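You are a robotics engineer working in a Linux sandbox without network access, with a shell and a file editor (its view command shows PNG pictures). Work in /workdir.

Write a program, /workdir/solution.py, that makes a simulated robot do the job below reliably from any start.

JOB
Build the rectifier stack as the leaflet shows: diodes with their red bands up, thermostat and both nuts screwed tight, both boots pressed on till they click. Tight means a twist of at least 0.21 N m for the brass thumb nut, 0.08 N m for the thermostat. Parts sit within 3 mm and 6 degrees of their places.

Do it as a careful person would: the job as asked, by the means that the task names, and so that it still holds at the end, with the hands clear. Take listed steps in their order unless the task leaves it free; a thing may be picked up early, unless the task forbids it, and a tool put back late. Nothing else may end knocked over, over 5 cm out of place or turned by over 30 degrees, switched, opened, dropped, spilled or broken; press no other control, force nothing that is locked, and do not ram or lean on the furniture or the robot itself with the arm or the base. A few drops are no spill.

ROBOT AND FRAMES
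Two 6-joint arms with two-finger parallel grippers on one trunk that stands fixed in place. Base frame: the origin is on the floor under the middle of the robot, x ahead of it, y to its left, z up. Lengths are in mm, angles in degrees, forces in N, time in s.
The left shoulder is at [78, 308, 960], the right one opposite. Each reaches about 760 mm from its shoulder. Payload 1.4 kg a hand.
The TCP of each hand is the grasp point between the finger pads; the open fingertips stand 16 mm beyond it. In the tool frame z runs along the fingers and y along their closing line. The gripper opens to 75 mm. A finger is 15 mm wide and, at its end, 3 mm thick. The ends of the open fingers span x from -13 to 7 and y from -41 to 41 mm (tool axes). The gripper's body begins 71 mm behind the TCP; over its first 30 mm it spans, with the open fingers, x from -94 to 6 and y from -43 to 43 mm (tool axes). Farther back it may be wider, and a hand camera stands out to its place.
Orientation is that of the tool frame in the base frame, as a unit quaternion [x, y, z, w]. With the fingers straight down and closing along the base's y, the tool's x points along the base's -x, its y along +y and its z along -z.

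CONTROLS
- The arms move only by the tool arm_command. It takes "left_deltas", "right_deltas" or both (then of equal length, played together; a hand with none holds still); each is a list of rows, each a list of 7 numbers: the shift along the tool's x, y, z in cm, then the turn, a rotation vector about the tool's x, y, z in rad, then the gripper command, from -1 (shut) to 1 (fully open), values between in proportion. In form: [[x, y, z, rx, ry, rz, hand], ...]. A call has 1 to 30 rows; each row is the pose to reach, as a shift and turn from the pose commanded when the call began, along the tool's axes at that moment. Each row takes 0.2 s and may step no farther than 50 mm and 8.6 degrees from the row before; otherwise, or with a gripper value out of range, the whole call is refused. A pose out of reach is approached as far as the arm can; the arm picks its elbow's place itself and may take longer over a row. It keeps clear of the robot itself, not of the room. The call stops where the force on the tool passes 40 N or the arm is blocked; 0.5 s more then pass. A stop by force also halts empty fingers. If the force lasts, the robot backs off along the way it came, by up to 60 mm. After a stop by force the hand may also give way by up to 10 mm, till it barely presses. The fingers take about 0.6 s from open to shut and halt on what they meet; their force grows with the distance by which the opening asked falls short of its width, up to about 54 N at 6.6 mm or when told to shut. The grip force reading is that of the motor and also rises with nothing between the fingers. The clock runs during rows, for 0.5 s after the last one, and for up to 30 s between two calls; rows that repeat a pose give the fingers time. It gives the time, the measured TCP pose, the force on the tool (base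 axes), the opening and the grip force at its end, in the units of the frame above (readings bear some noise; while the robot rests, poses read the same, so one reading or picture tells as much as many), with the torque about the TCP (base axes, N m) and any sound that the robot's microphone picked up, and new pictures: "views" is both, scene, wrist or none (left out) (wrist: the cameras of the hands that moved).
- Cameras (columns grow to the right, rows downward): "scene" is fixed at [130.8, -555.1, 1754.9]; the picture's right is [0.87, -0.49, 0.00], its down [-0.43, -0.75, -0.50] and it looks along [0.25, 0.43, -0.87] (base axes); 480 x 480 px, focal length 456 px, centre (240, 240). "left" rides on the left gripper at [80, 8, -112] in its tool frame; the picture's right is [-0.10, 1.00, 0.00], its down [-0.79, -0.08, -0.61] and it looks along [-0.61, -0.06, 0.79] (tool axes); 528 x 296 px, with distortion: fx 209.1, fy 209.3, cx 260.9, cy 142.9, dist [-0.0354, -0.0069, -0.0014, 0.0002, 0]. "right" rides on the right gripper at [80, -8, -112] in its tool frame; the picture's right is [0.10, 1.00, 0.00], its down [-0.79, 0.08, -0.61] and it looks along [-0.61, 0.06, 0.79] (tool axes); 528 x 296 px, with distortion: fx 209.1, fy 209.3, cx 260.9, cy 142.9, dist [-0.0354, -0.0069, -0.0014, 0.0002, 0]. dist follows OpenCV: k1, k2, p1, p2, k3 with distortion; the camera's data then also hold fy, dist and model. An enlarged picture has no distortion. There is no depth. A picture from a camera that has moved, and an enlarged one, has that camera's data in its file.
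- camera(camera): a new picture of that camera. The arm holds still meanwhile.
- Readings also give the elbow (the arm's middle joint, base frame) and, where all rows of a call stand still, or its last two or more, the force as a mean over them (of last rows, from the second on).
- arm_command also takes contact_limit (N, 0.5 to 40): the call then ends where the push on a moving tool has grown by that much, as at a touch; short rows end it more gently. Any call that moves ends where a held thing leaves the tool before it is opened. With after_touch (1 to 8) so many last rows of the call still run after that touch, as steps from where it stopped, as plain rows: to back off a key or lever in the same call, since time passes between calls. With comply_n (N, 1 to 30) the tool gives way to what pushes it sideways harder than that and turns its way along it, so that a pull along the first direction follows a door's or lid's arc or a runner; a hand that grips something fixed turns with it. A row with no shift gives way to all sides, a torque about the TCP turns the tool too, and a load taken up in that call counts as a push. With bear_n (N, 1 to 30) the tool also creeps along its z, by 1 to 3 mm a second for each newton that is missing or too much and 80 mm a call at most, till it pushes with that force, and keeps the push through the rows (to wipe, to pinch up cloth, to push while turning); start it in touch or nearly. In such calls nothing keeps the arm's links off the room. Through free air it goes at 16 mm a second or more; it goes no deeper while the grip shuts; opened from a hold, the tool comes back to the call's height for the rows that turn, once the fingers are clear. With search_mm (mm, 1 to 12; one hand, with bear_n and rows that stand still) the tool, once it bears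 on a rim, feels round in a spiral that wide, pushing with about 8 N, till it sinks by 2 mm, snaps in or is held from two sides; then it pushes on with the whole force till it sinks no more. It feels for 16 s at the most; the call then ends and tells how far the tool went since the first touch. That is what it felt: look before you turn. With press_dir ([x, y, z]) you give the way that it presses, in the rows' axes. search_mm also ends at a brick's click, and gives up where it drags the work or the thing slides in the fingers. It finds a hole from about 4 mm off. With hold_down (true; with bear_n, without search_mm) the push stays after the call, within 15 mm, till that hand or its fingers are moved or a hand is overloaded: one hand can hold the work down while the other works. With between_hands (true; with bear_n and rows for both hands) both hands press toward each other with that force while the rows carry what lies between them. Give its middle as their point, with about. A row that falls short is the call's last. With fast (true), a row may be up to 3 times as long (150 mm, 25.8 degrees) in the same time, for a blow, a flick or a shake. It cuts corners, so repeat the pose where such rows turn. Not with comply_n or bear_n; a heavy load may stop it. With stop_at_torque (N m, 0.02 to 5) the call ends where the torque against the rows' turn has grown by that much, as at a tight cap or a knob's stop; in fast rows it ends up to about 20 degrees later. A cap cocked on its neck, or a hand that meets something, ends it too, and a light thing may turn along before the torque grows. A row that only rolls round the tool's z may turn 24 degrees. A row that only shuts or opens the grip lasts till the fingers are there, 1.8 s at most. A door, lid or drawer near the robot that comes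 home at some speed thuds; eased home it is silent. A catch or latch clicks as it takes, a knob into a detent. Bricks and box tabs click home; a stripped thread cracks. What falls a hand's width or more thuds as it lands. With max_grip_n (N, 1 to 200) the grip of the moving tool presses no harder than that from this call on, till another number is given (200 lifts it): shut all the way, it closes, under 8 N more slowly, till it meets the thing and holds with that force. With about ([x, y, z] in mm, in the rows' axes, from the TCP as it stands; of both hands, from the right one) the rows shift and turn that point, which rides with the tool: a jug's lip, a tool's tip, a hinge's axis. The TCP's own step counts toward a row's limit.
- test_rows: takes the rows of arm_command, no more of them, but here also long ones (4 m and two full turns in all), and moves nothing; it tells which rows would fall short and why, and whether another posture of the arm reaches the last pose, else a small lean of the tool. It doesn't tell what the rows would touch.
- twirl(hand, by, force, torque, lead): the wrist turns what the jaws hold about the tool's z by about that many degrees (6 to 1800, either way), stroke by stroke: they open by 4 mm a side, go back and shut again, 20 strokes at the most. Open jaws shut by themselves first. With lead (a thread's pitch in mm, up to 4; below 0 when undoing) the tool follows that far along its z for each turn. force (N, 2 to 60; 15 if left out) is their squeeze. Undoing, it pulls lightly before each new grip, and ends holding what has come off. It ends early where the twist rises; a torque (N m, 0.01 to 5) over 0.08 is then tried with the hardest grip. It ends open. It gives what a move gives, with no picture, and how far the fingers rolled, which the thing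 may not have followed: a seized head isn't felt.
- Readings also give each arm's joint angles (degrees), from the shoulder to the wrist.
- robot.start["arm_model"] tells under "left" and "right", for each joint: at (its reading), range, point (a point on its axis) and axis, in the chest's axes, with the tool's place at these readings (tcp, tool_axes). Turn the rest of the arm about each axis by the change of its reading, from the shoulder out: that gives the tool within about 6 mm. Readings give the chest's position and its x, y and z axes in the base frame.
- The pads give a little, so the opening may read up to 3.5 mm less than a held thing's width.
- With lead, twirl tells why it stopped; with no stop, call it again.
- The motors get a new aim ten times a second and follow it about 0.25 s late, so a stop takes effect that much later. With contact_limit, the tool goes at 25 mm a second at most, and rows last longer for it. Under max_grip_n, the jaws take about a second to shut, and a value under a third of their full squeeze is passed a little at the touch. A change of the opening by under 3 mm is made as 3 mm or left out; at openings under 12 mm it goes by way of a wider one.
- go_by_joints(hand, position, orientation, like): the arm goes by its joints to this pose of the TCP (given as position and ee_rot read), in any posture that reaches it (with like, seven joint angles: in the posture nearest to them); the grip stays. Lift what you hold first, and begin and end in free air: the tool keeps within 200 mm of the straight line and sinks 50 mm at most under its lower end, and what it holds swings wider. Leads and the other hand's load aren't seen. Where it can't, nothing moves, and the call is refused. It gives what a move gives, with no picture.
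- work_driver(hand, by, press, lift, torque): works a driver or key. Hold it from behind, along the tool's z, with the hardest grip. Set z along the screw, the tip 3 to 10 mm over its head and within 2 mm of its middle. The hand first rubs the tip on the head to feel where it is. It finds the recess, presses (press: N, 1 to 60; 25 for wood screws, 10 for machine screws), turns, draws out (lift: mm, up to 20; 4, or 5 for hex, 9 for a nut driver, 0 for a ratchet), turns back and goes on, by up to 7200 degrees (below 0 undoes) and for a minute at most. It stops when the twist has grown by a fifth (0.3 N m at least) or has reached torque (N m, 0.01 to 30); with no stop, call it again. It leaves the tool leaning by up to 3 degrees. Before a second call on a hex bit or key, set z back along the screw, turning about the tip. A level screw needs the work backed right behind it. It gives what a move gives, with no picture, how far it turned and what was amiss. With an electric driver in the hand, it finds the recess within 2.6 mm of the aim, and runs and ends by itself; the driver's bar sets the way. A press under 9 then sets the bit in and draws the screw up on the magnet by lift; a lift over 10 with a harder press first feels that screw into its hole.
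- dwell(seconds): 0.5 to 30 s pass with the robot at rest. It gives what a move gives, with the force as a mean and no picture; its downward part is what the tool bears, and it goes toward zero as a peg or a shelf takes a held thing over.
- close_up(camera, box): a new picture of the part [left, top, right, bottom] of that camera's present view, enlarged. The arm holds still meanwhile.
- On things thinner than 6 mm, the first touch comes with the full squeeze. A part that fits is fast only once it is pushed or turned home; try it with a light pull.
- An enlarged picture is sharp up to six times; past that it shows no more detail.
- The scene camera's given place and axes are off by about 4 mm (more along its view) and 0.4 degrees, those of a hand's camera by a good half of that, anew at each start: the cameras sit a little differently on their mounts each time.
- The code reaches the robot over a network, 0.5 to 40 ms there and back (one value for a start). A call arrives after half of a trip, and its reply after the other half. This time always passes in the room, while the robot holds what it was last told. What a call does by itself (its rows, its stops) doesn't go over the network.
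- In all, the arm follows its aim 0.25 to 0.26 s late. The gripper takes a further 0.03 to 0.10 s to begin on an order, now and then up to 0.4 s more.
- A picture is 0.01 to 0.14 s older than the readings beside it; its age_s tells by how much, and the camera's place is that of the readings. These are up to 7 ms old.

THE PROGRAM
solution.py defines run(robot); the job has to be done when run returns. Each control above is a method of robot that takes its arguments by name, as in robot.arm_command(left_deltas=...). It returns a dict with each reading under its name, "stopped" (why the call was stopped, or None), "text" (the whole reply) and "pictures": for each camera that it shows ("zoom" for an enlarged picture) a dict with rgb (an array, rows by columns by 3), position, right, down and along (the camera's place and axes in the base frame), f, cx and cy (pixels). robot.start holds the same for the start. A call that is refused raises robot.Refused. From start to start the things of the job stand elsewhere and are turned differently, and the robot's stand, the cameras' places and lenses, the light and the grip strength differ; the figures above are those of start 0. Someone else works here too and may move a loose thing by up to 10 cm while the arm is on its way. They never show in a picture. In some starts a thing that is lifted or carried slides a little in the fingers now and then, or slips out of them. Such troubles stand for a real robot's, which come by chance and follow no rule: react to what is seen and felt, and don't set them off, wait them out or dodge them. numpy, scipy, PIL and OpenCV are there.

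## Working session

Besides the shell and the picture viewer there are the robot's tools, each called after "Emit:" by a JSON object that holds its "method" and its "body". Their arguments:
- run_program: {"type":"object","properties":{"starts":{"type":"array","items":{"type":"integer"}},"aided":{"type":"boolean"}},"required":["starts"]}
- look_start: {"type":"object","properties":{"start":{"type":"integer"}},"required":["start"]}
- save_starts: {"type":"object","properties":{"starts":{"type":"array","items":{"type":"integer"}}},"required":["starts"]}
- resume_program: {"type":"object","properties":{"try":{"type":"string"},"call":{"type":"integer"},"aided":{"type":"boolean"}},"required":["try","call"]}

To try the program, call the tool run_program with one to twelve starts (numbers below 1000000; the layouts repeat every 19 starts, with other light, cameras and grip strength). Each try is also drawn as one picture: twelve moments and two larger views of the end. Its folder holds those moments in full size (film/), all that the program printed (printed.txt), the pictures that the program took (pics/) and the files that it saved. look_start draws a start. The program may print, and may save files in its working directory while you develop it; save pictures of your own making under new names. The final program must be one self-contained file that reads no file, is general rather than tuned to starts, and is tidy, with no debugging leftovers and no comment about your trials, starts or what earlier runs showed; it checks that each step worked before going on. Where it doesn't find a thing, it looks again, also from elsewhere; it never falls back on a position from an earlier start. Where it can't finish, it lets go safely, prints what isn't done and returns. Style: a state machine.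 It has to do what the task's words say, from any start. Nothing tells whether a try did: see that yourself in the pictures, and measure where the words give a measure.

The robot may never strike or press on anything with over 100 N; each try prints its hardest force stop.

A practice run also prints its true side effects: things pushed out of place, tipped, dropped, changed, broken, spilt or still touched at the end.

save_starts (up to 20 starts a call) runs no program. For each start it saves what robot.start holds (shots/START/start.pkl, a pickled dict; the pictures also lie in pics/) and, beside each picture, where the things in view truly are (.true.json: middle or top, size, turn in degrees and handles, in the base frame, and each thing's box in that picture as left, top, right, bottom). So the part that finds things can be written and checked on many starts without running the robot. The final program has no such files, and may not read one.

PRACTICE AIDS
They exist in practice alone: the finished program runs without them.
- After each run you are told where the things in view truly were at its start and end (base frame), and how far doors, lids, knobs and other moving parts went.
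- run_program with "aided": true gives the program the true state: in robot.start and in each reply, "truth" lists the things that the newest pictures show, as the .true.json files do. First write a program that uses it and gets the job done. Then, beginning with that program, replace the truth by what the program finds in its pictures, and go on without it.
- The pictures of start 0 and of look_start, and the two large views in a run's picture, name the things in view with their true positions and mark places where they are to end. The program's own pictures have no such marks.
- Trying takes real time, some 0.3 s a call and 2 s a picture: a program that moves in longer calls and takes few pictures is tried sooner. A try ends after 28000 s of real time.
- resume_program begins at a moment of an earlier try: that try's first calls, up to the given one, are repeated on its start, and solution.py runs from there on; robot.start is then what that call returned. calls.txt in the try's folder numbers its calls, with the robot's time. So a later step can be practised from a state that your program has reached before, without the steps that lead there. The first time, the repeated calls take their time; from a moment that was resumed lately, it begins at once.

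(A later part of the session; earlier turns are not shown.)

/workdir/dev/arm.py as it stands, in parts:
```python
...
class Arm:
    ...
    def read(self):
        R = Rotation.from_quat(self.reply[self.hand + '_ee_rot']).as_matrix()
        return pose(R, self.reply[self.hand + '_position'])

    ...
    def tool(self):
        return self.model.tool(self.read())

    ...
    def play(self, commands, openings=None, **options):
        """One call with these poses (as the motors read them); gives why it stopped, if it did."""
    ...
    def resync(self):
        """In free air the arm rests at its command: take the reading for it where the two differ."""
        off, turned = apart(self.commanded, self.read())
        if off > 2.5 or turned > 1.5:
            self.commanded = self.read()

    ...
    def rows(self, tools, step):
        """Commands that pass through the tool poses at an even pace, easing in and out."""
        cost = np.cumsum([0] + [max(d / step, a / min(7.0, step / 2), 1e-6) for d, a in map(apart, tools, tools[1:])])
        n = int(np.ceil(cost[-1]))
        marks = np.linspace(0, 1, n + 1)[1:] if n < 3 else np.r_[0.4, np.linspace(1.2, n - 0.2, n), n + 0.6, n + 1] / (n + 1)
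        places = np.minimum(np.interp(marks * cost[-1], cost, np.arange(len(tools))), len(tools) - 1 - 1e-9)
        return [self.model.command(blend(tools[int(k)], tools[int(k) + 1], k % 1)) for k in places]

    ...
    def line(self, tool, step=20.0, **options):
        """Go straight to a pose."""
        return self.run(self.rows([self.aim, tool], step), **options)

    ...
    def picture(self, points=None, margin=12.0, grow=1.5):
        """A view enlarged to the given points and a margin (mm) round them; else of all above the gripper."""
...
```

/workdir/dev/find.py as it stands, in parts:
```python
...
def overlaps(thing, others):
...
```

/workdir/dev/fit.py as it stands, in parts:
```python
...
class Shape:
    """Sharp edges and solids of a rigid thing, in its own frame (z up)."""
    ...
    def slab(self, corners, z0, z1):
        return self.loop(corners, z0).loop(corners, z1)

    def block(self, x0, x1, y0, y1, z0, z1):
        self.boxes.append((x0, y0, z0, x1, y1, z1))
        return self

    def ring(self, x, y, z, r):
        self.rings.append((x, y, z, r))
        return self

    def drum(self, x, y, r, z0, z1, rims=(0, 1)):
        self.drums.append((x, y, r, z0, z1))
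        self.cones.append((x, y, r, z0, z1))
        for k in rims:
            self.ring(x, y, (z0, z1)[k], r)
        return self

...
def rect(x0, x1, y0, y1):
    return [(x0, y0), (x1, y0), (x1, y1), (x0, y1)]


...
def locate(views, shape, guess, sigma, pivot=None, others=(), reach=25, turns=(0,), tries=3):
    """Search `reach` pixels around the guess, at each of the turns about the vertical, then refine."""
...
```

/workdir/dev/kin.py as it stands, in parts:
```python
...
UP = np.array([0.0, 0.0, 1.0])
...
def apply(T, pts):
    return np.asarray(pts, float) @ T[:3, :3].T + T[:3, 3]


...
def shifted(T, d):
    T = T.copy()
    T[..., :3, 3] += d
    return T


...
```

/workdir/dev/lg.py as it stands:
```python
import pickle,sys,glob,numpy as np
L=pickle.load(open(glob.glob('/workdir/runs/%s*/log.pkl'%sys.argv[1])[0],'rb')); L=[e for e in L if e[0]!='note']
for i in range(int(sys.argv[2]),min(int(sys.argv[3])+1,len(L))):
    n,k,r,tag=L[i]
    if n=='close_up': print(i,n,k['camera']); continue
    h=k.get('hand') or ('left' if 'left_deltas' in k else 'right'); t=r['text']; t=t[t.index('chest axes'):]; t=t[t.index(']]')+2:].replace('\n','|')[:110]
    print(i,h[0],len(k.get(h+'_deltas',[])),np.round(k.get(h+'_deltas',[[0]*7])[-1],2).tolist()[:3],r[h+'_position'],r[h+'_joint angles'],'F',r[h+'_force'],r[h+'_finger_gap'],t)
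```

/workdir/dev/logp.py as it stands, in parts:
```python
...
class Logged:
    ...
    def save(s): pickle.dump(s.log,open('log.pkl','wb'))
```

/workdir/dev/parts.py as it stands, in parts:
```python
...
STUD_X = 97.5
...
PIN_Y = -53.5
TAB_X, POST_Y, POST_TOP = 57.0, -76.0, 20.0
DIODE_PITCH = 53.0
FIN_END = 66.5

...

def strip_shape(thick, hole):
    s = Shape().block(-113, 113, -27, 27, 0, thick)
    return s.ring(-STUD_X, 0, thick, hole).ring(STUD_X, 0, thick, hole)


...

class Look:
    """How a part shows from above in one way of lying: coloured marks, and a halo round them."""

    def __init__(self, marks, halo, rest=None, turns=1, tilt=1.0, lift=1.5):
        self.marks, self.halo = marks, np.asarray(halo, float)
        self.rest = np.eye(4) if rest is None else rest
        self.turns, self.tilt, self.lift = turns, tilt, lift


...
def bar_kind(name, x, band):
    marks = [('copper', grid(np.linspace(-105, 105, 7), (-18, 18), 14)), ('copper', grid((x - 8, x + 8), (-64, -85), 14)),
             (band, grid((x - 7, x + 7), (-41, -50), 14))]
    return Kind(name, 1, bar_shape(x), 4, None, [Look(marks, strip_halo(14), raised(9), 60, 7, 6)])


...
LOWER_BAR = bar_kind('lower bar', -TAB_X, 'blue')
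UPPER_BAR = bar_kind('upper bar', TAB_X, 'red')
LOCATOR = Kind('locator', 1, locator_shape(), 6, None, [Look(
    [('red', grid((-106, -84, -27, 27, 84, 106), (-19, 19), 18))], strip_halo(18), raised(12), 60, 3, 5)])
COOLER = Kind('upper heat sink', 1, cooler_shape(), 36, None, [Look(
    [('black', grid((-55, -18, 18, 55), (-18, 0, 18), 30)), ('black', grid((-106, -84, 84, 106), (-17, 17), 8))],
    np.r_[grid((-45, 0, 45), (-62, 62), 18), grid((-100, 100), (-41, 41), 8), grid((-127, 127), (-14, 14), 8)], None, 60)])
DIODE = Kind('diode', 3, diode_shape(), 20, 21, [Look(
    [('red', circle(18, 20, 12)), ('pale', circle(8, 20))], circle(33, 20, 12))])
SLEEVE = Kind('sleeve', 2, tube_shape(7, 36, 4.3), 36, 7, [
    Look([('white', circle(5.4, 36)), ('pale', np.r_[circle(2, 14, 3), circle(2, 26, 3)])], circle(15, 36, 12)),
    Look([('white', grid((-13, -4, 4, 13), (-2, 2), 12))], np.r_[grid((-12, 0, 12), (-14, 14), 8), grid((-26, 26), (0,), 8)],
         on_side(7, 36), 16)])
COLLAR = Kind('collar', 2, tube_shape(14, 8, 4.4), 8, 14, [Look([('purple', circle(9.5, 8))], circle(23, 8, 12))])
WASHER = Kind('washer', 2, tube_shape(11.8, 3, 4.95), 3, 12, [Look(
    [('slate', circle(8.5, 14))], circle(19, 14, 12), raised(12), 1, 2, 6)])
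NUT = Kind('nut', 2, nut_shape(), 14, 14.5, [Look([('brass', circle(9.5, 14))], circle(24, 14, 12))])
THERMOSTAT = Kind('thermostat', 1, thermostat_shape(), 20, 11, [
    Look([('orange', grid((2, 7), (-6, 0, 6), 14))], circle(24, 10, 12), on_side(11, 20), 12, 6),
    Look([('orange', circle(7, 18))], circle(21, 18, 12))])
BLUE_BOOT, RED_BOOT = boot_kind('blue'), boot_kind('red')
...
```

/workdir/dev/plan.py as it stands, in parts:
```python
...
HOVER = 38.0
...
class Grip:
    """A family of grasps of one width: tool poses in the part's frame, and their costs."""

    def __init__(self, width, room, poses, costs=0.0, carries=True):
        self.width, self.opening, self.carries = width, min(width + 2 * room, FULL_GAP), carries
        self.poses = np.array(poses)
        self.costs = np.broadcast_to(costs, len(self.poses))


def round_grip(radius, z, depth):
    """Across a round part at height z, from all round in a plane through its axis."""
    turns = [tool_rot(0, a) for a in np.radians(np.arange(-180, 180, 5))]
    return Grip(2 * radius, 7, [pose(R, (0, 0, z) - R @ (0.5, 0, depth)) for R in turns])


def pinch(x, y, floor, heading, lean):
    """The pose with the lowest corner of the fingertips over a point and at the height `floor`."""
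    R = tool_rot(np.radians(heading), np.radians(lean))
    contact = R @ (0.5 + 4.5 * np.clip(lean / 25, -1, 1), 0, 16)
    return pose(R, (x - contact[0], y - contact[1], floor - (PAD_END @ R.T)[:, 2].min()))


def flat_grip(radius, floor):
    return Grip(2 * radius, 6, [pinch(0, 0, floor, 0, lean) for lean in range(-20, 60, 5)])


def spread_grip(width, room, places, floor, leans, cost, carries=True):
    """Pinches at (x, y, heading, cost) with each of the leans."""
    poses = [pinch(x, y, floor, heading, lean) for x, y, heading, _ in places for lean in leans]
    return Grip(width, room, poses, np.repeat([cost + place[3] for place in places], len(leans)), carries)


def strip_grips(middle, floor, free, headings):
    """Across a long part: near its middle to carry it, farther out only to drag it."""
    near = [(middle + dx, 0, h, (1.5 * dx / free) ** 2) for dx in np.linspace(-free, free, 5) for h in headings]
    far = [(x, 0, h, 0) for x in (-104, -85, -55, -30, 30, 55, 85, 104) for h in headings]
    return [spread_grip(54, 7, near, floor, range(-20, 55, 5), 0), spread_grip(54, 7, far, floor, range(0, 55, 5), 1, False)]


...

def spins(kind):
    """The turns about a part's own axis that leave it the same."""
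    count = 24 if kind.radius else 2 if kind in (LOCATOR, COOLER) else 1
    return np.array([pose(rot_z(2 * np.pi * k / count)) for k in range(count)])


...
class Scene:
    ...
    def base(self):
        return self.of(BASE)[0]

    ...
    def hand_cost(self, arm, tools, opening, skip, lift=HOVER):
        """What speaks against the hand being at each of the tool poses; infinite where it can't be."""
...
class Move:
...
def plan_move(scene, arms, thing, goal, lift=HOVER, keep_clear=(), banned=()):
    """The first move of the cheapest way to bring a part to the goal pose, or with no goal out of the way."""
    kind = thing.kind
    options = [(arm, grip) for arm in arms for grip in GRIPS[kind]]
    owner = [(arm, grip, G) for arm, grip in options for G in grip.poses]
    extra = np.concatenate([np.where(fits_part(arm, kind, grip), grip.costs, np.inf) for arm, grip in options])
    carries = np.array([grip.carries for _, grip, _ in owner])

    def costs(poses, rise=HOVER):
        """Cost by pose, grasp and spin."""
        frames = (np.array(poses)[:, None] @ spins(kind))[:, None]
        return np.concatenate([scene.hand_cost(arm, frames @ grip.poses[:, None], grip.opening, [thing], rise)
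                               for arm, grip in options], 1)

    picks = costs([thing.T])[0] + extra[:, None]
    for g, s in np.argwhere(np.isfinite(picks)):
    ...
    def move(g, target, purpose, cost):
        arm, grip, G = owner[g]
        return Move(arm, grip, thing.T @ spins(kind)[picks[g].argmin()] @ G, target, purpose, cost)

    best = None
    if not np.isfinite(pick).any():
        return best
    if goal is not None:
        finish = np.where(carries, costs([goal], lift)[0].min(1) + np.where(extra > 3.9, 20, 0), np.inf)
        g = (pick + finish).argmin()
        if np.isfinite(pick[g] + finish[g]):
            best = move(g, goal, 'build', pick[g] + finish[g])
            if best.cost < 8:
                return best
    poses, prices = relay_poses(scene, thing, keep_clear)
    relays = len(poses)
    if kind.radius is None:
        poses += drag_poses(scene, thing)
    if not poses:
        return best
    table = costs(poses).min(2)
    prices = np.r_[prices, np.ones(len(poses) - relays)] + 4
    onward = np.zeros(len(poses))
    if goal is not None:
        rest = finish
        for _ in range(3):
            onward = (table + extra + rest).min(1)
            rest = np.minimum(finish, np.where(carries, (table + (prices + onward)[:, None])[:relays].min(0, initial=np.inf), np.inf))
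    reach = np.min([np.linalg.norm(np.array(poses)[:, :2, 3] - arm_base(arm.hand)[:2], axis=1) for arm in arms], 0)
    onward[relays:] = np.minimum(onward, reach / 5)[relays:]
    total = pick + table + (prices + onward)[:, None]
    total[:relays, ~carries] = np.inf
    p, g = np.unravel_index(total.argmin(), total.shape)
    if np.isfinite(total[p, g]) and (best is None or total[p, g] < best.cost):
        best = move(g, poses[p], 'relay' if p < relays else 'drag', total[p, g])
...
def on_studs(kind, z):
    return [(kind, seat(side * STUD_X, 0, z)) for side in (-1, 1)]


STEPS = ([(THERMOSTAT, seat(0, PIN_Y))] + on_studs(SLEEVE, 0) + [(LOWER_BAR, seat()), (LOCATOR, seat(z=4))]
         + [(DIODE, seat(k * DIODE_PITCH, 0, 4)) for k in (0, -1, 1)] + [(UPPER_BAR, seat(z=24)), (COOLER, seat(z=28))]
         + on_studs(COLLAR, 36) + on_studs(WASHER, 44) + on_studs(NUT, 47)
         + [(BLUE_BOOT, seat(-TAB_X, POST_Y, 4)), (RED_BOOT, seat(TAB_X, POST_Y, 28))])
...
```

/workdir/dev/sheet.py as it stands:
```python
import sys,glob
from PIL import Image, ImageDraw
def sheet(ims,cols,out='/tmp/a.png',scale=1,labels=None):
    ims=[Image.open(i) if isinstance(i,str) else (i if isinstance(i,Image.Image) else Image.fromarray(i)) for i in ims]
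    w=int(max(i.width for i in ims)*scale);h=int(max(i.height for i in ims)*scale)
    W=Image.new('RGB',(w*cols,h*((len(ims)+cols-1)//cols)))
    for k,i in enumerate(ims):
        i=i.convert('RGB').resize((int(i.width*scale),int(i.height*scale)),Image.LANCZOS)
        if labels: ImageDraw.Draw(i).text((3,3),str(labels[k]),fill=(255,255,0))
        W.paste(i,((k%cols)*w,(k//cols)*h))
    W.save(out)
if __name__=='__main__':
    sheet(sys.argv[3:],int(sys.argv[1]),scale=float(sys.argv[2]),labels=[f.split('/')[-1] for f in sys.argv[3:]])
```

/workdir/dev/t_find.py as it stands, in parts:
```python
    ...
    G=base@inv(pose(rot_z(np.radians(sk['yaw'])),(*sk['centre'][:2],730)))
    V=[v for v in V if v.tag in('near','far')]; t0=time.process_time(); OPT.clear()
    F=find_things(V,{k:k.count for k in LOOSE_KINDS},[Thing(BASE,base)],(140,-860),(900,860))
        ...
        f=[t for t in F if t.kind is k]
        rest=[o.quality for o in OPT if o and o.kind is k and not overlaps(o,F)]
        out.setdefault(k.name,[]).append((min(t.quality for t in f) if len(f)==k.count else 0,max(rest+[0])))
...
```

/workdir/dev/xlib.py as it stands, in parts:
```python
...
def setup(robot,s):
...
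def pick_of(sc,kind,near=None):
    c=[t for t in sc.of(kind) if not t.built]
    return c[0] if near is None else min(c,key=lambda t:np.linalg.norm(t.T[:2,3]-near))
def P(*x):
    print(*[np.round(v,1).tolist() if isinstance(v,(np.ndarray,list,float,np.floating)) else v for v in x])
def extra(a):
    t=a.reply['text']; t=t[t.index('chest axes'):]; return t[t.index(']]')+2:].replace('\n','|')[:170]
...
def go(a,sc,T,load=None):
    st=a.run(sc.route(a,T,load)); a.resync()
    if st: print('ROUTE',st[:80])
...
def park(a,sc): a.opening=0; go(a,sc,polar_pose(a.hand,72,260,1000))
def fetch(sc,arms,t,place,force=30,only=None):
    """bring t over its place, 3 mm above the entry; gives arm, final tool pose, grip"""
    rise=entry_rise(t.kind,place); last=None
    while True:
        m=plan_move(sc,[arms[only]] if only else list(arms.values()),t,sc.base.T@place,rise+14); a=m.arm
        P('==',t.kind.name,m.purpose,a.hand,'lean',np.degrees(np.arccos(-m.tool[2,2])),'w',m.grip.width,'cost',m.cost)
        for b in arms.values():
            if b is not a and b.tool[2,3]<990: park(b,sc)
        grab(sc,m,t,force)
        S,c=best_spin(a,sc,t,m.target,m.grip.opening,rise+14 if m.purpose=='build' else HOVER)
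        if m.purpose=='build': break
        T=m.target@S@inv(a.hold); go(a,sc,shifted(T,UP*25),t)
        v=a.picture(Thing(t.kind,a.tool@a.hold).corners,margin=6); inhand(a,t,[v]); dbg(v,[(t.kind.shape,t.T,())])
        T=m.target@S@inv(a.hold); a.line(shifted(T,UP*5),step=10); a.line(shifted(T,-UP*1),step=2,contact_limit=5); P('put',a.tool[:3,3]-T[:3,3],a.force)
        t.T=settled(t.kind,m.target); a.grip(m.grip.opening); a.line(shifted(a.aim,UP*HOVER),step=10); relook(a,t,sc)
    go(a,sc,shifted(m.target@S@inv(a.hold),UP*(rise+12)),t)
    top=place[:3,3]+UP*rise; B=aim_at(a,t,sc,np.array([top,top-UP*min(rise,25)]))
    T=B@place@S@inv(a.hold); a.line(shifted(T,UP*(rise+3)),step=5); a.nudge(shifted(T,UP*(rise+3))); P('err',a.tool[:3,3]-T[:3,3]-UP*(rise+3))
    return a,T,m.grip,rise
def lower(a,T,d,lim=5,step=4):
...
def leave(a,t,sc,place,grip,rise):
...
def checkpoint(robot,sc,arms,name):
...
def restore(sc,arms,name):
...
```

View /tmp/a.png

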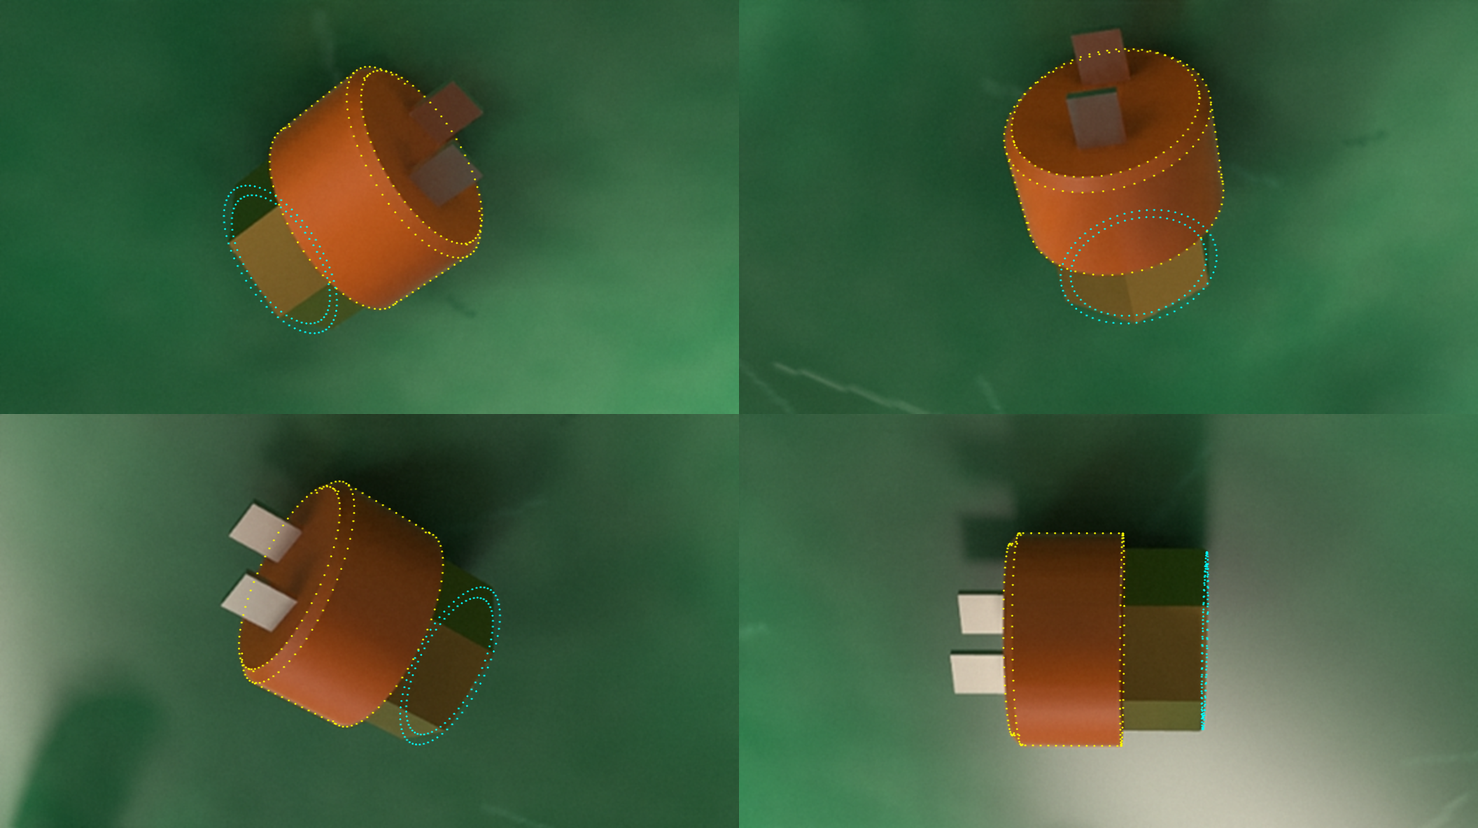

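```bash
cd /workdir/dev; python3 - <<'E'
s=open('parts.py').read()
a=s.index("def strip_shape");b=s.index("class Look")
s=s[:a]+'''def strip_shape(half, thick):
    s = Shape().block(-113, 113, -half, half, 0, thick)
    return s.ring(-STUD_X, 0, thick, 7.3).ring(STUD_X, 0, thick, 7.3)


def bar_shape(x):
    edge = [(-113, -25), (x - 15, -25), (x - 15, -92), (x + 15, -92), (x + 15, -25), (113, -25), (113, 25), (-113, 25)]
    s = strip_shape(25, 4).slab(edge, 0, 4).block(x - 15, x + 15, -92, -25, 0, 4)
    s.lines += [((x - 15, y, 4), (x + 15, y, 4)) for y in (-36, -56)]
    return s.drum(x, POST_Y, 4, 4, POST_TOP - 1, rims=(0,)).ring(x, POST_Y, POST_TOP, 3.1)


def locator_shape():
    s = strip_shape(27, 6).slab(rect(-113, 113, -27, 27), 0, 6)
    for k in (-1, 0, 1):
        s.ring(k * DIODE_PITCH, 0, 6, 21.4)
    return s


def cooler_shape():
    s = strip_shape(27, 9.8).slab(rect(-113, 113, -27, 27), 0, 9.8).block(-FIN_END, FIN_END, -27, 27, 9.8, 36)
    s.lines += [((x, y, 9.8), (x, y, 36)) for x in (-FIN_END, FIN_END) for y in (-27, 27)]
    s.lines += [((x, -27, z), (x, 27, z)) for x in (-FIN_END, FIN_END) for z in (9.8, 36)]
    return s


def tube_shape(radius, height, bore, bevel=0.25):
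    return Shape().drum(0, 0, radius, bevel, height - bevel).ring(0, 0, height - bevel, bore).ring(0, 0, bevel, bore)


def diode_shape():
    return Shape().drum(0, 0, 21, 1.2, 19).ring(0, 0, 20, 16.3)


def nut_shape():
    return Shape().drum(0, 0, 14.35, 4.2, 13.8).drum(0, 0, 9, 0, 4.2, rims=(0,)).ring(0, 0, 13.8, 4.35).ring(0, 0, 0, 4.35)


def boot_shape():
    return Shape().drum(0, 0, 9.5, 0, 20).drum(0, 0, 7, 20, 23, rims=(1,)).ring(0, 0, 0, 5.3)


def thermostat_shape():
    return Shape().drum(0, 0, 11, 9, 20).drum(0, 0, 10, 20, 21, rims=(1,)).drum(0, 0, 8.6, 0, 9, rims=(0,)).ring(0, 0, 0, 2.6)


'''+s[b:]
s=s.replace("57.0, -76.0, 20.0","56.5, -78.0, 20.0").replace("FIN_END = 66.5","FIN_END = 66.0").replace("tube_shape(7, 36, 4.3)","tube_shape(7, 36, 4.4)").replace("tube_shape(14, 8, 4.4)","tube_shape(14, 8, 4.5)").replace("tube_shape(11.8, 3, 4.95)","tube_shape(12, 3, 5.1, 0)")
s=s.replace("(-18, 18), 14)), ('copper'","(-17, 17), 14)), ('copper'").replace("(-64, -85)","(-65, -86)").replace("(-41, -50)","(-42, -50)")
open('parts.py','w').write(s)
s=open('plan.py').read()
a=s.index("def strip_grips");b=s.index("def spins")
s=s[:a]+'''def strip_grips(width, middle, free, headings, floors):
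    """Across a long part: near its middle to carry it, farther out only to drag it."""
    near = [(middle + dx, 0, h, (1.5 * dx / free) ** 2) for dx in np.linspace(-free, free, 5) for h in headings]
    far = [(x, 0, h, 0) for x in (-104, -85, -55, -30, 30, 55, 85, 104) for h in headings]
    return [spread_grip(width, 7, near, floor, range(-20, 55, 5), cost) for floor, cost in floors] + [
        spread_grip(width, 7, far, floors[0][0], range(0, 55, 5), 1, False)]


def bar_grips(x):
    tab = [(x, y, h, -y / 20) for y in (-38, -55) for h in (90, -90)]
    return strip_grips(50, 0.15 * x, 14, (0, 180), ((0.2, 3), (-3, 1), (-6, 0))) + [
        spread_grip(30, 6, tab, floor, range(0, 55, 5), cost) for floor, cost in ((0.2, 8), (-6, 5))]


GRIPS = {
    LOWER_BAR: bar_grips(-TAB_X),
    UPPER_BAR: bar_grips(TAB_X),
    LOCATOR: strip_grips(54, 0, 40, (0,), ((0.6, 1), (-4, 0))) + [
        spread_grip(11, 9, [(s * DIODE_PITCH / 2, 0, 90, 0) for s in (-1, 1)], floor, range(20, 65, 5), cost)
        for floor, cost in ((0.6, 5), (-4, 4))],
    COOLER: strip_grips(54, 0, 16, (0,), ((2, 0),)) + [
        spread_grip(32, 2.2, [(0, y, 90, -y / 10) for y in (0, -8)], 24, range(20, 70, 5), 4),
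        spread_grip(32, 2.2, [(x, -20, 90, 0) for x in (-40, 0, 40)], 25, range(20, 70, 5), 4, False)],
    DIODE: [round_grip(21, 14.5, 12)],
    SLEEVE: [round_grip(7, 27, 13)],
    COLLAR: [flat_grip(14, 1.5)],
    WASHER: [flat_grip(12, 0.2), flat_grip(12, -3)],
    NUT: [round_grip(14.4, 9.5, 12)],
    THERMOSTAT: [round_grip(11, 14.6, 12)],
    BLUE_BOOT: [round_grip(9.5, 12, 11)],
    RED_BOOT: [round_grip(9.5, 12, 11)],
}


'''+s[b:]
s=s.replace('''        self.costs = np.broadcast_to(costs, len(self.poses))
''','''        self.costs = np.broadcast_to(costs, len(self.poses))
        self.sink = 0.0
''').replace('''    return Grip(2 * radius, 6, [pinch(0, 0, floor, 0, lean) for lean in range(-20, 60, 5)])''','''    return spread_grip(2 * radius, 6, [(0, 0, 0, 0)], floor, range(-20, 60, 5), 0.5 * (floor > 0))''')
s=s.replace('''    return Grip(width, room, poses, np.repeat([cost + place[3] for place in places], len(leans)), carries)''','''    return Grip(width, room, poses, np.repeat([cost + place[3] for place in places], len(leans)), carries, max(-floor, 0))''')
s=s.replace("costs=0.0, carries=True):","costs=0.0, carries=True, sink=0.0):").replace("self.sink = 0.0","self.sink = sink")
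s=s.replace('''    def costs(poses, rise=HOVER):
        """Cost by pose, grasp and spin."""
        frames = (np.array(poses)[:, None] @ spins(kind))[:, None]
        return np.concatenate([scene.hand_cost(arm, frames @ grip.poses[:, None], grip.opening, [thing], rise)
                               for arm, grip in options], 1)

    picks = costs([thing.T])[0] + extra[:, None]''','''    def costs(poses, rise=HOVER, putting=True):
        """Cost by pose, grasp and spin. Fingers that stand beyond the part's underside let go that much higher."""
        frames = (np.array(poses)[:, None] @ spins(kind))[:, None]
        return np.concatenate([scene.hand_cost(arm, shifted(frames @ grip.poses[:, None], putting * grip.sink * UP),
                                               grip.opening, [thing], rise) for arm, grip in options], 1)

    picks = costs([thing.T], putting=False)[0] + extra[:, None]''')
s=s.replace("    table = costs(poses).min(2)\n","    table = costs(poses).min(2)\n    regrasp = np.where([grip.sink > 0 for _, grip, _ in owner], np.inf, extra)\n").replace("onward = (table + extra + rest).min(1)","onward = (table + regrasp + rest).min(1)")
s=s.replace("np.where(extra > 3.9, 20, 0)","np.where(aslant, 20, 0)").replace("    carries = np.array(","    aslant = np.array([kind.radius is None and grip.width < 50 for _, grip, _ in owner])\n    carries = np.array(")
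s=s.replace("on_studs(COLLAR, 36) + on_studs(WASHER, 44) + on_studs(NUT, 47)","on_studs(COLLAR, 38) + on_studs(WASHER, 46) + on_studs(NUT, 49)")
open('plan.py','w').write(s)
s=open('t_find.py').read().replace("; OPT.clear()","").replace("rest=[o.quality for o in OPT if o and o.kind is k and not overlaps(o,F)]","rest=[]"); open('t_find.py','w').write(s)
E
(python3 t_find.py | cut -c1-50; python3 mkstate.py >/dev/null; python3 mkscene.py); tail -2 ../runs/015_start2/calls.txt
cat > x3.py <<'E'

def run(robot):
    robot=Logged(robot)
    try:
        arms,sc=setup(robot,2)
        for k in (1,2,3,4,5,6,7,8,9):
            kind,place=STEPS[k]; t=pick_of(sc,kind,apply(sc.base.T,place[:3,3])[:2])
            a,T,grip,rise=fetch(sc,arms,t,place,30 if kind.radius else 200)
            d=0 if kind is UPPER_BAR else grip.sink
            lower(a,T,d,6)
            if a.tool[2,3]-T[2,3]-d>3:
                a.play([a.commanded]*2,bear_n=4,search_mm=4,press_dir=[float(v) for v in -a.commanded[2,:3]]); a.commanded=a.read(); print('SEARCH',extra(a)); lower(a,T,d,6)
            leave(a,t,sc,place,grip,rise); checkpoint(robot,sc,arms,'a%d'%k)
    finally: robot.save()
E
sed -i 's/a.line(shifted(T,UP\*5),step=10); a.line(shifted(T,-UP\*1)/T=shifted(T,UP*m.grip.sink); a.line(shifted(T,UP*5),step=10); a.line(shifted(T,-UP*1)/' xlib.py
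./mk.sh kin.py fit.py parts.py hand.py arm.py find.py plan.py logp.py xlib.py x3.py
```

```text
lower bar  worst [0.5  0.53 0.59] best false [0. 0
upper bar  worst [0.56 0.67 0.7 ] best false [0. 0
locator    worst [0.71 0.71 0.77] best false [0. 0
upper heat worst [0.55 0.56 0.56] best false [0. 0
diode      worst [0.6  0.62 0.63] best false [0. 0
collar     worst [0.   0.   0.67] best false [0. 0
nut        worst [0.61 0.65 0.67] best false [0. 0
thermostat worst [0.5  0.54 0.59] best false [0. 0
blue boot  worst [0.68 0.68 0.68] best false [0. 0
red boot   worst [0.62 0.67 0.68] best false [0. 0
washer     worst [0.51 0.51 0.51] best false [0. 0
sleeve     worst [0.6  0.62 0.62] best false [0. 0
143 250.4 s arm_command
144 250.4 s close_up
```

Emit:
{"method": "resume_program", "body": {"try": "010_start2", "call": 90}}

```text
start 2: the program ran to its end; ended at 636 s after 217 calls; force stops 0; side effects: none; picture: runs/017_start2/film.png
truly, at the start (base frame, mm): lower heat sink middle [387.0, -81.0, 785.0], turned 3.0 degrees; lower bus bar middle [538.0, 231.0, 752.0], turned -87.0 degrees; upper bus bar middle [374.0, -385.0, 747.0], turned 165.0 degrees; diode locator middle [657.0, -60.0, 745.0], turned -77.0 degrees; disc diode middle [506.0, 402.0, 740.0], turned 152.0 degrees; disc diode middle [311.0, 178.0, 740.0], turned 143.0 degrees; disc diode middle [237.0, 316.0, 740.0], turned 146.0 degrees; upper heat sink middle [757.0, 346.0, 748.0], turned -82.0 degrees; stud sleeve middle [447.0, -249.0, 748.0], turned -160.0 degrees; insulating collar middle [635.0, -599.0, 734.0], turned 177.0 degrees; thrust washer middle [531.0, -564.0, 743.0], turned -70.0 degrees; stud sleeve middle [636.0, -284.0, 748.0], turned -71.0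 degrees; insulating collar middle [441.0, -567.0, 734.0], turned 84.0 degrees; thrust washer middle [579.0, -546.0, 743.0], turned -70.0 degrees; blue terminal boot middle [407.0, 268.0, 739.0], turned -32.0 degrees; red terminal boot middle [632.0, 105.0, 739.0], turned 98.0 degrees
truly, at the end (base frame, mm): lower heat sink middle [387.0, -82.0, 785.0], turned 4.0 degrees; lower bus bar middle [390.0, -116.0, 785.0], turned 3.0 degrees; upper bus bar middle [390.0, -116.0, 809.0], turned 4.0 degrees; diode locator middle [387.0, -82.0, 782.0], turned 3.0 degrees; disc diode middle [441.0, -80.0, 789.0], turned 111.0 degrees; disc diode middle [387.0, -83.0, 789.0], turned 177.0 degrees; disc diode middle [334.0, -86.0, 789.0], turned 134.0 degrees; upper heat sink middle [757.0, 346.0, 748.0], turned -82.0 degrees; stud sleeve middle [291.0, -88.0, 793.0], turned -165.0 degrees; insulating collar middle [635.0, -599.0, 734.0], turned 177.0 degrees; thrust washer middle [531.0, -564.0, 743.0], turned -70.0 degrees; stud sleeve middle [484.0, -76.0, 793.0], turned -30.0 degrees; insulating collar middle [441.0, -567.0, 734.0], turned 84.0 degrees; thrust washer middle [579.0, -546.0, 743.0], turned -70.0 degrees; blue terminal boot middle [407.0, 268.0, 739.0], turned -32.0 degrees; red terminal boot middle [632.0, 105.0, 739.0], turned 98.0 degrees
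0.1, -0.4, -0.2] F [-0.9, 0.2, 2.4]
gap 40.9 40.9 F [0.9, 0.0, -3.1] 
inhand 0.6 [-0.8, -0.0, -0.2] turn [0.0, -0.8, -0.0]
base 0.8 [-0.6, -0.8, 0.9]
err [0.4, -0.1, 0.9]
down [0.4, -0.2, 1.9] F [-0.4, 1.2, -1.1] |stopped in row 6 (left 
look diode 0.7 [-0.3, -1.1, -1.1]
checkpoint a5 109
== diode build left lean 0.2 w 42 cost 0.3
look diode 0.7 [0.9, -0.3, -2.7]
err [-0.3, -0.3, 1.3] F [-0.2, -0.1, 2.0]
gap 40.9 40.9 F [1.0, -1.2, -3.1] 
inhand 0.6 [-0.4, 0.1, -0.5] turn [-0.2, 0.0, -0.0]
base 0.6 [-0.5, -0.7, 0.4]
err [0.3, 0.3, -0.3]
down [0.4, 1.1, 0.7] F [0.2, 0.1, -0.7] 
look diode 0.6 [-0.1, 0.5, -1.0]
checkpoint a6 126
== diode build left lean 14.8 w 42 cost 0.8
look diode 0.6 [0.4, 0.8, -0.5]
err [-0.0, 0.1, -0.7] F [-0.1, 0.1, 1.0]
gap 40.9 40.9 F [-0.5, 0.2, -2.9] 
inhand 0.6 [1.2, 0.5, -1.5] turn [-0.2, 1.0, 0.0]
base 0.7 [0.4, -0.1, 1.8]
err [0.7, -1.4, 1.6]
down [1.0, -1.0, 7.5] F [-7.1, 7.4, -2.0] |stopped in row 4 (left 
SEARCH 
down [1.2, 0.4, 0.3] F [-5.4, 4.0, -0.8] |stopped in row 1 (left 
look diode 0.7 [0.7, -0.3, 1.7]
checkpoint a7 146
== upper bar relay right lean 4.6 w 50 cost 7.6
look upper bar 0.8 [-1.5, -0.0, -1.2]
err [-0.3, -0.2, -0.8] F [-1.7, -0.3, 1.4]
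gap 49.9 49.9 F [0.2, -0.2, -6.2] 
inhand 0.8 [-0.0, -0.0, 4.9] turn [1.2, -2.1, -0.1]
put [-0.7, -3.3, -0.3] [0.3, -0.3, -2.9]
look upper bar 0.8 [-0.3, -4.0, 2.8]
== upper bar build right lean 5.6 w 50 cost 1.6
look upper bar 0.8 [-0.4, 1.0, -0.1]
err [0.5, -0.0, 1.5] F [0.1, -1.7, 3.4]
gap 49.7 49.7 F [1.4, 1.5, -6.0] 
inhand 0.9 [0.7, -0.6, 1.1] turn [0.6, -0.0, -0.2]
base 0.8 [0.2, -1.1, 0.3]
err [0.2, 0.3, 0.0]
down [-0.1, -0.2, 41.2] F [-0.6, -0.3, -5.3] |stopped in row 3 (right
SEARCH 
down [0.3, -1.5, 0.9] F [-3.6, -0.4, -1.1] |stopped in row 1 (right
look upper bar 0.8 [0.5, -2.0, 2.0]
checkpoint a8 182
== upper heat sink relay left lean 50.2 w 32 cost 15.4
look upper heat sink 0.8 [-0.5, 0.2, 0.7]
err [8.4, 0.9, 10.2] F [4.9, -0.3, 5.2]
gap 0.0 0.0 F [2.7, -0.5, -0.7] 
inhand 0.3 [-3.3, -2.6, -3.2] turn [0.9, -0.0, -1.0]
put [-1.0, 0.9, -1.2] [-0.3, 0.0, 1.0]
look upper heat sink 0.1 [-1.7, 1.2, 1.2]
== upper heat sink build right lean 5.6 w 54 cost 0.3
look upper heat sink 0.1 [1.1, 3.0, -0.5]
err [-0.7, -0.5, 0.2] F [1.6, 3.0, 0.1]
gap 0.0 0.0 F [2.3, 3.3, -1.3] 
inhand 0.2 [0.7, 0.2, 0.5] turn [7.2, -1.6, 0.6]
base 0.8 [-0.8, -0.9, -0.1]
err [0.5, -0.0, 0.8]
down [1.0, -0.6, -0.3] F [-1.6, 0.2, 1.2] 
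look upper heat sink 0.5 [-2.7, -1.5, -8.9]
checkpoint a9 217
```

```bash
cd /workdir/dev; head -48 ../runs/017_start2/printed.txt | cut -c1-110; python3 lg.py 017 183 190; cd ../runs/017_start2; ls dbg* | tail -12 | head -3; python3 ../../dev/sheet.py 3 0.55 $(ls dbg* | sed -n '10,18p') $(ls dbg* | tail -10 | head -3)
```

```text
== sleeve build right lean 0.3 w 14 cost 0.2
look sleeve 0.9 [-0.3, 0.5, 0.6]
err [0.3, -0.0, 0.6] F [0.3, -0.2, 0.7]
gap 13.0 13.0 F [4.8, -0.1, -0.9] 
inhand 0.6 [-0.1, -0.1, 1.7] turn [0.1, 0.2, 0.0]
base 0.8 [0.1, 0.9, 0.8]
err [-0.4, 0.4, -1.1]
down [-0.7, -0.2, 44.8] F [0.7, 0.4, -1.0] |stopped in row 9 (right
SEARCH 
down [0.9, -5.6, -1.2] F [-3.0, 3.9, 1.8] 
look sleeve 0.6 [-0.4, 0.7, 2.1]
checkpoint a1 19
== sleeve build right lean 25.1 w 14 cost 1.8
look sleeve 0.8 [-2.1, -1.0, -2.8]
err [-0.4, -0.5, 1.0] F [-1.4, 0.4, 1.3]
gap 13.0 13.0 F [-9.0, -0.6, 0.1] 
inhand 0.8 [-1.1, -0.2, -0.1] turn [0.1, 0.1, -0.0]
base 0.7 [-1.2, 0.3, -0.6]
err [0.5, 0.3, -0.7]
down [-1.6, -0.5, 2.3] F [-3.5, -1.9, 0.6] |stopped in row 20 (righ
look sleeve 0.7 [-2.7, -0.8, 1.2]
checkpoint a2 36
== lower bar build left lean 10.1 w 50 cost 3.0
look lower bar 0.8 [0.1, 0.5, 1.2]
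err [0.8, -0.2, 0.3] F [4.5, -0.7, 1.0]
gap 49.9 49.9 F [0.7, 0.6, -6.3] 
inhand 0.8 [0.2, 0.6, -0.0] turn [0.2, -0.2, -0.2]
base 0.9 [0.5, -0.6, 1.2]
err [0.6, -0.8, 1.7]
down [-0.3, 0.1, 67.1] F [-2.4, 3.1, -5.1] |stopped in row 2 (left 
SEARCH 
down [-0.5, -0.8, 7.1] F [-0.8, 0.6, -0.8] |stopped in row 1 (left 
look lower bar 0.8 [0.1, -1.3, 1.5]
checkpoint a3 56
== locator relay right lean 40.3 w 11 cost 15.4
look locator 0.9 [-3.0, -3.0, -3.4]
err [-0.2, -0.2, 1.5] F [-0.2, -0.4, 1.0]
gap 8.5 8.5 F [5.7, 1.8, -2.3] 
inhand 0.9 [0.3, 0.1, 0.9] turn [-0.2, 0.0, -0.1]
put [1.2, 0.5, 1.3] [-2.3, 2.3, 0.7]
look locator 0.9 [1.7, 0.2, 1.3]
== locator build right lean 0.4 w 54 cost 1.2
look locator 0.9 [-0.6, 1.6, 0.8]
err [-0.8, 0.5, -0.4] F [-1.3, 0.0, 1.6]
gap 53.1 53.1 F [1.0, 0.4, -2.3] 
inhand 0.8 [-0.3, -0.1, 0.2] turn [0.5, -0.0, 0.2]
base 0.8 [-0.8, -0.3, -0.3]
err [0.1, 0.1, -0.5]
183 r 22 [30.08, -41.59, -17.65] [141.4, -544.2, 1003.7] [-71.7, 7.5, 0.0, 91.4, 82.2, 89.3, -2.1] F [1.1, -1.8, 0.0] 0.0 
184 l 26 [-0.03, -64.77, 17.2] [751.6, 349.0, 810.6] [-3.3, 79.6, 0.0, 27.3, 21.2, 93.8, 2.2] F [-6.5, -0.3, 1.2] 36.0 
185 close_up left
186 l 7 [2.62, -0.53, 1.71] [753.8, 343.0, 786.9] [-2.7, 80.7, 0.0, 31.4, 15.1, 94.5, 2.8] F [-1.0, -0.4, 3.2] 36.0 
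187 l 2 [0.83, 0.13, 0.14] [756.6, 344.7, 786.5] [-2.8, 79.0, 0.0, 36.3, 9.5, 94.6, 2.7] F [5.2, 0.1, 3.3] 36.0 
188 l 1 [0.31, -0.0, 0.25] [757.8, 344.5, 786.0] [-2.7, 79.3, 0.0, 36.0, 9.1, 94.6, 2.7] F [4.9, -0.3, 5.2] 36.0 
189 l 3 [0.0, 0.0, 0.0] [759.1, 344.4, 785.5] [-2.8, 79.0, 0.0, 37.2, 7.5, 94.4, 2.8] F [4.4, 0.6, 4.3] 0.0 
190 l 7 [-2.35, 0.03, -1.86] [743.6, 344.4, 794.9] [-2.8, 76.9, 0.0, 35.8, 16.3, 94.4, 2.8] F [2.7, -0.5, -0.7] 0.0 
dbg34.png
dbg35.png
dbg36.png
```

View /tmp/a.png

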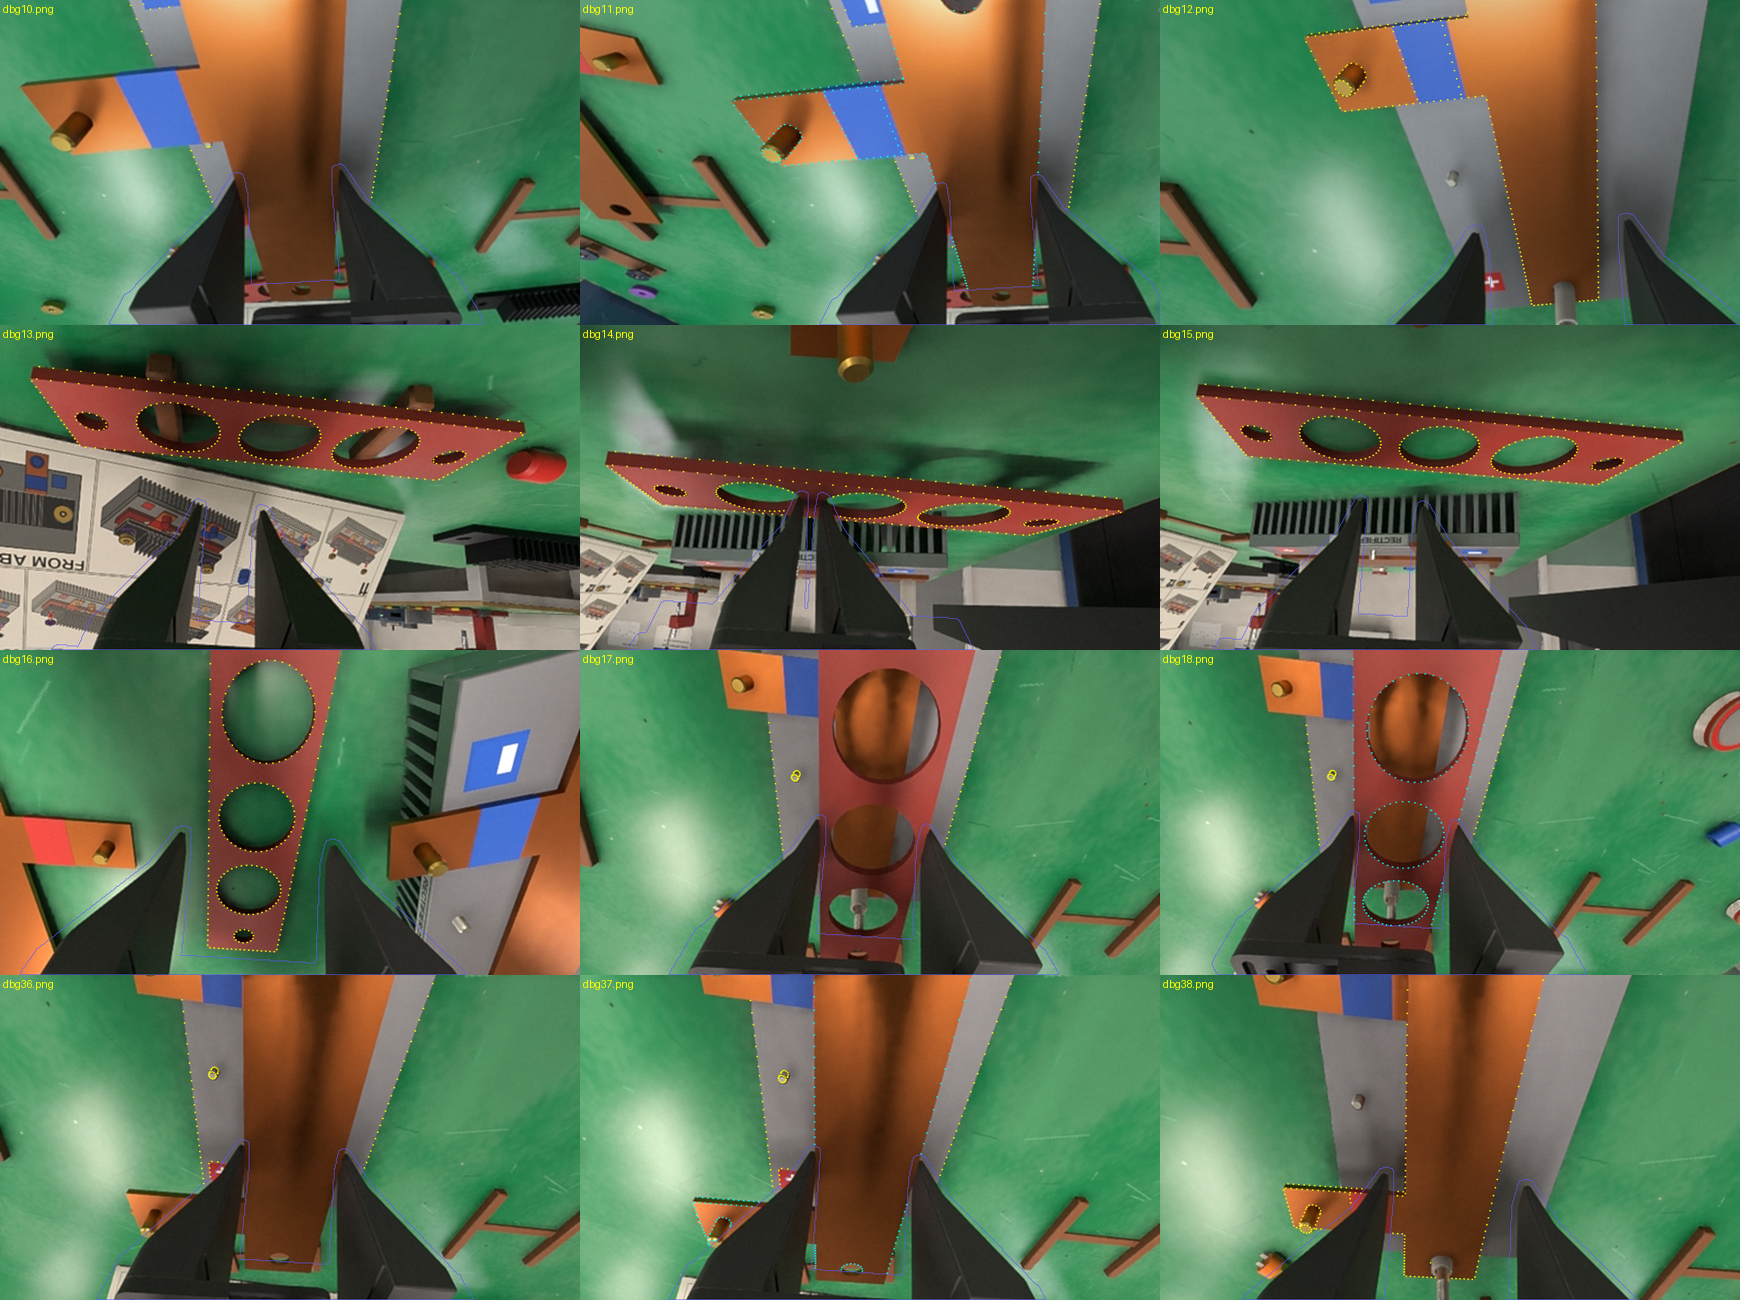

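```bash
cd /workdir/dev; cat >> xlib.py <<'E'
def down_dir(a): return [float(v) for v in -a.commanded[2,:3]]
def bear(a,n,rows=2,**k):
    st=a.play([a.commanded]*rows if isinstance(rows,int) else rows,bear_n=n,press_dir=down_dir(a),**k); a.commanded=a.read(); return st
E
cat > x5.py <<'E'

def run(robot):
    robot=Logged(robot)
    try:
        arms,sc=setup(robot,2); restore(sc,arms,'a8'); park(arms['right'],sc); a=arms['left']; t=pick_of(sc,COOLER); a.opening=0
        s=1 if t.T[0,1]>0 else -1
        for x in (0,3,6):
            T=t.T@pinch(x,-16*s,36,90*s,50); go(a,sc,shifted(T,UP*8)); bear(a,4); P('top',x,a.tool[:3,3]-T[:3,3],a.force); a.line(shifted(T,UP*10)); a.resync()
        for n in (6,14):
            T=t.T@pinch(0,-12*s,36,90*s,50); go(a,sc,shifted(T,UP*5)); bear(a,n)
            bear(a,n,a.rows([a.aim,shifted(a.aim,(-25,0,0))],5)); P('drag',n,a.tool[:3,3]-T[:3,3],a.force,extra(a))
            a.line(shifted(a.aim,UP*40)); a.resync()
            v=a.picture(); f=max((locate([v],t.kind.shape,shifted(t.T,(-d,0,0)),(8,4,2,1,1,5),t.middle,reach=20,turns=(-5,0,5)) for d in (0,12,25)),key=lambda f:f.share); P('moved',f.share,f.T[:3,3]-t.T[:3,3]); t.T=f.T
        checkpoint(robot,sc,arms,'b')
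    finally: robot.save()
E
./mk.sh kin.py fit.py parts.py hand.py arm.py find.py plan.py logp.py xlib.py x5.py
```

```text
(no output)
```

Emit:
{"method": "resume_program", "body": {"try": "017_start2", "call": 272}}

```text
start 2: the program ran to its end; ended at 584 s after 20 calls; force stops 0; side effects: stack top is still touched; picture: runs/018_start2/film.png
truly, at the start (base frame, mm): lower heat sink middle [387.0, -81.0, 785.0], turned 3.0 degrees; lower bus bar middle [538.0, 231.0, 752.0], turned -87.0 degrees; upper bus bar middle [374.0, -385.0, 747.0], turned 165.0 degrees; diode locator middle [657.0, -60.0, 745.0], turned -77.0 degrees; disc diode middle [506.0, 402.0, 740.0], turned 152.0 degrees; disc diode middle [311.0, 178.0, 740.0], turned 143.0 degrees; disc diode middle [237.0, 316.0, 740.0], turned 146.0 degrees; upper heat sink middle [757.0, 346.0, 748.0], turned -82.0 degrees; stud sleeve middle [447.0, -249.0, 748.0], turned -160.0 degrees; insulating collar middle [635.0, -599.0, 734.0], turned 177.0 degrees; thrust washer middle [531.0, -564.0, 743.0], turned -70.0 degrees; stud sleeve middle [636.0, -284.0, 748.0], turned -71.0 degrees; insulating collar middle [441.0, -567.0, 734.0], turned 84.0 degrees; thrust washer middle [579.0, -546.0, 743.0], turned -70.0 degrees; blue terminal boot middle [407.0, 268.0, 739.0], turned -32.0 degrees; red terminal boot middle [632.0, 105.0, 739.0], turned 98.0 degrees
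truly, at the end (base frame, mm): lower heat sink middle [387.0, -82.0, 785.0], turned 4.0 degrees; lower bus bar middle [390.0, -116.0, 785.0], turned 3.0 degrees; upper bus bar middle [343.0, 161.0, 740.0], turned 134.0 degrees; diode locator middle [387.0, -83.0, 782.0], turned 4.0 degrees; disc diode middle [441.0, -80.0, 789.0], turned 111.0 degrees; disc diode middle [387.0, -83.0, 789.0], turned 177.0 degrees; disc diode middle [334.0, -85.0, 789.0], turned 134.0 degrees; upper heat sink middle [757.0, 346.0, 748.0], turned -82.0 degrees; stud sleeve middle [290.0, -88.0, 793.0], turned -165.0 degrees; insulating collar middle [635.0, -599.0, 734.0], turned 177.0 degrees; thrust washer middle [531.0, -564.0, 743.0], turned -70.0 degrees; stud sleeve middle [484.0, -76.0, 793.0], turned -30.0 degrees; insulating collar middle [441.0, -567.0, 734.0], turned 84.0 degrees; thrust washer middle [579.0, -546.0, 743.0], turned -70.0 degrees; blue terminal boot middle [407.0, 268.0, 739.0], turned -32.0 degrees; red terminal boot middle [632.0, 105.0, 739.0], turned 98.0 degrees
top 0 [-0.1, 4.6, 1.1] [-5.1, -0.1, 2.7]
top 3 [1.5, -0.6, 6.4] [8.3, -1.0, -1.6]
top 6 [0.6, 0.9, 7.0] [-2.5, -0.9, 0.3]
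drag 6 [-4.8, 2.3, -2.1] [3.9, 0.4, 4.5] 
moved 0.8 [-2.4, -0.5, 1.5]
drag 14 [5.6, 2.9, -7.1] [3.1, 0.9, 8.9] 
moved 0.8 [-0.6, 1.2, -0.9]
checkpoint b 20
```

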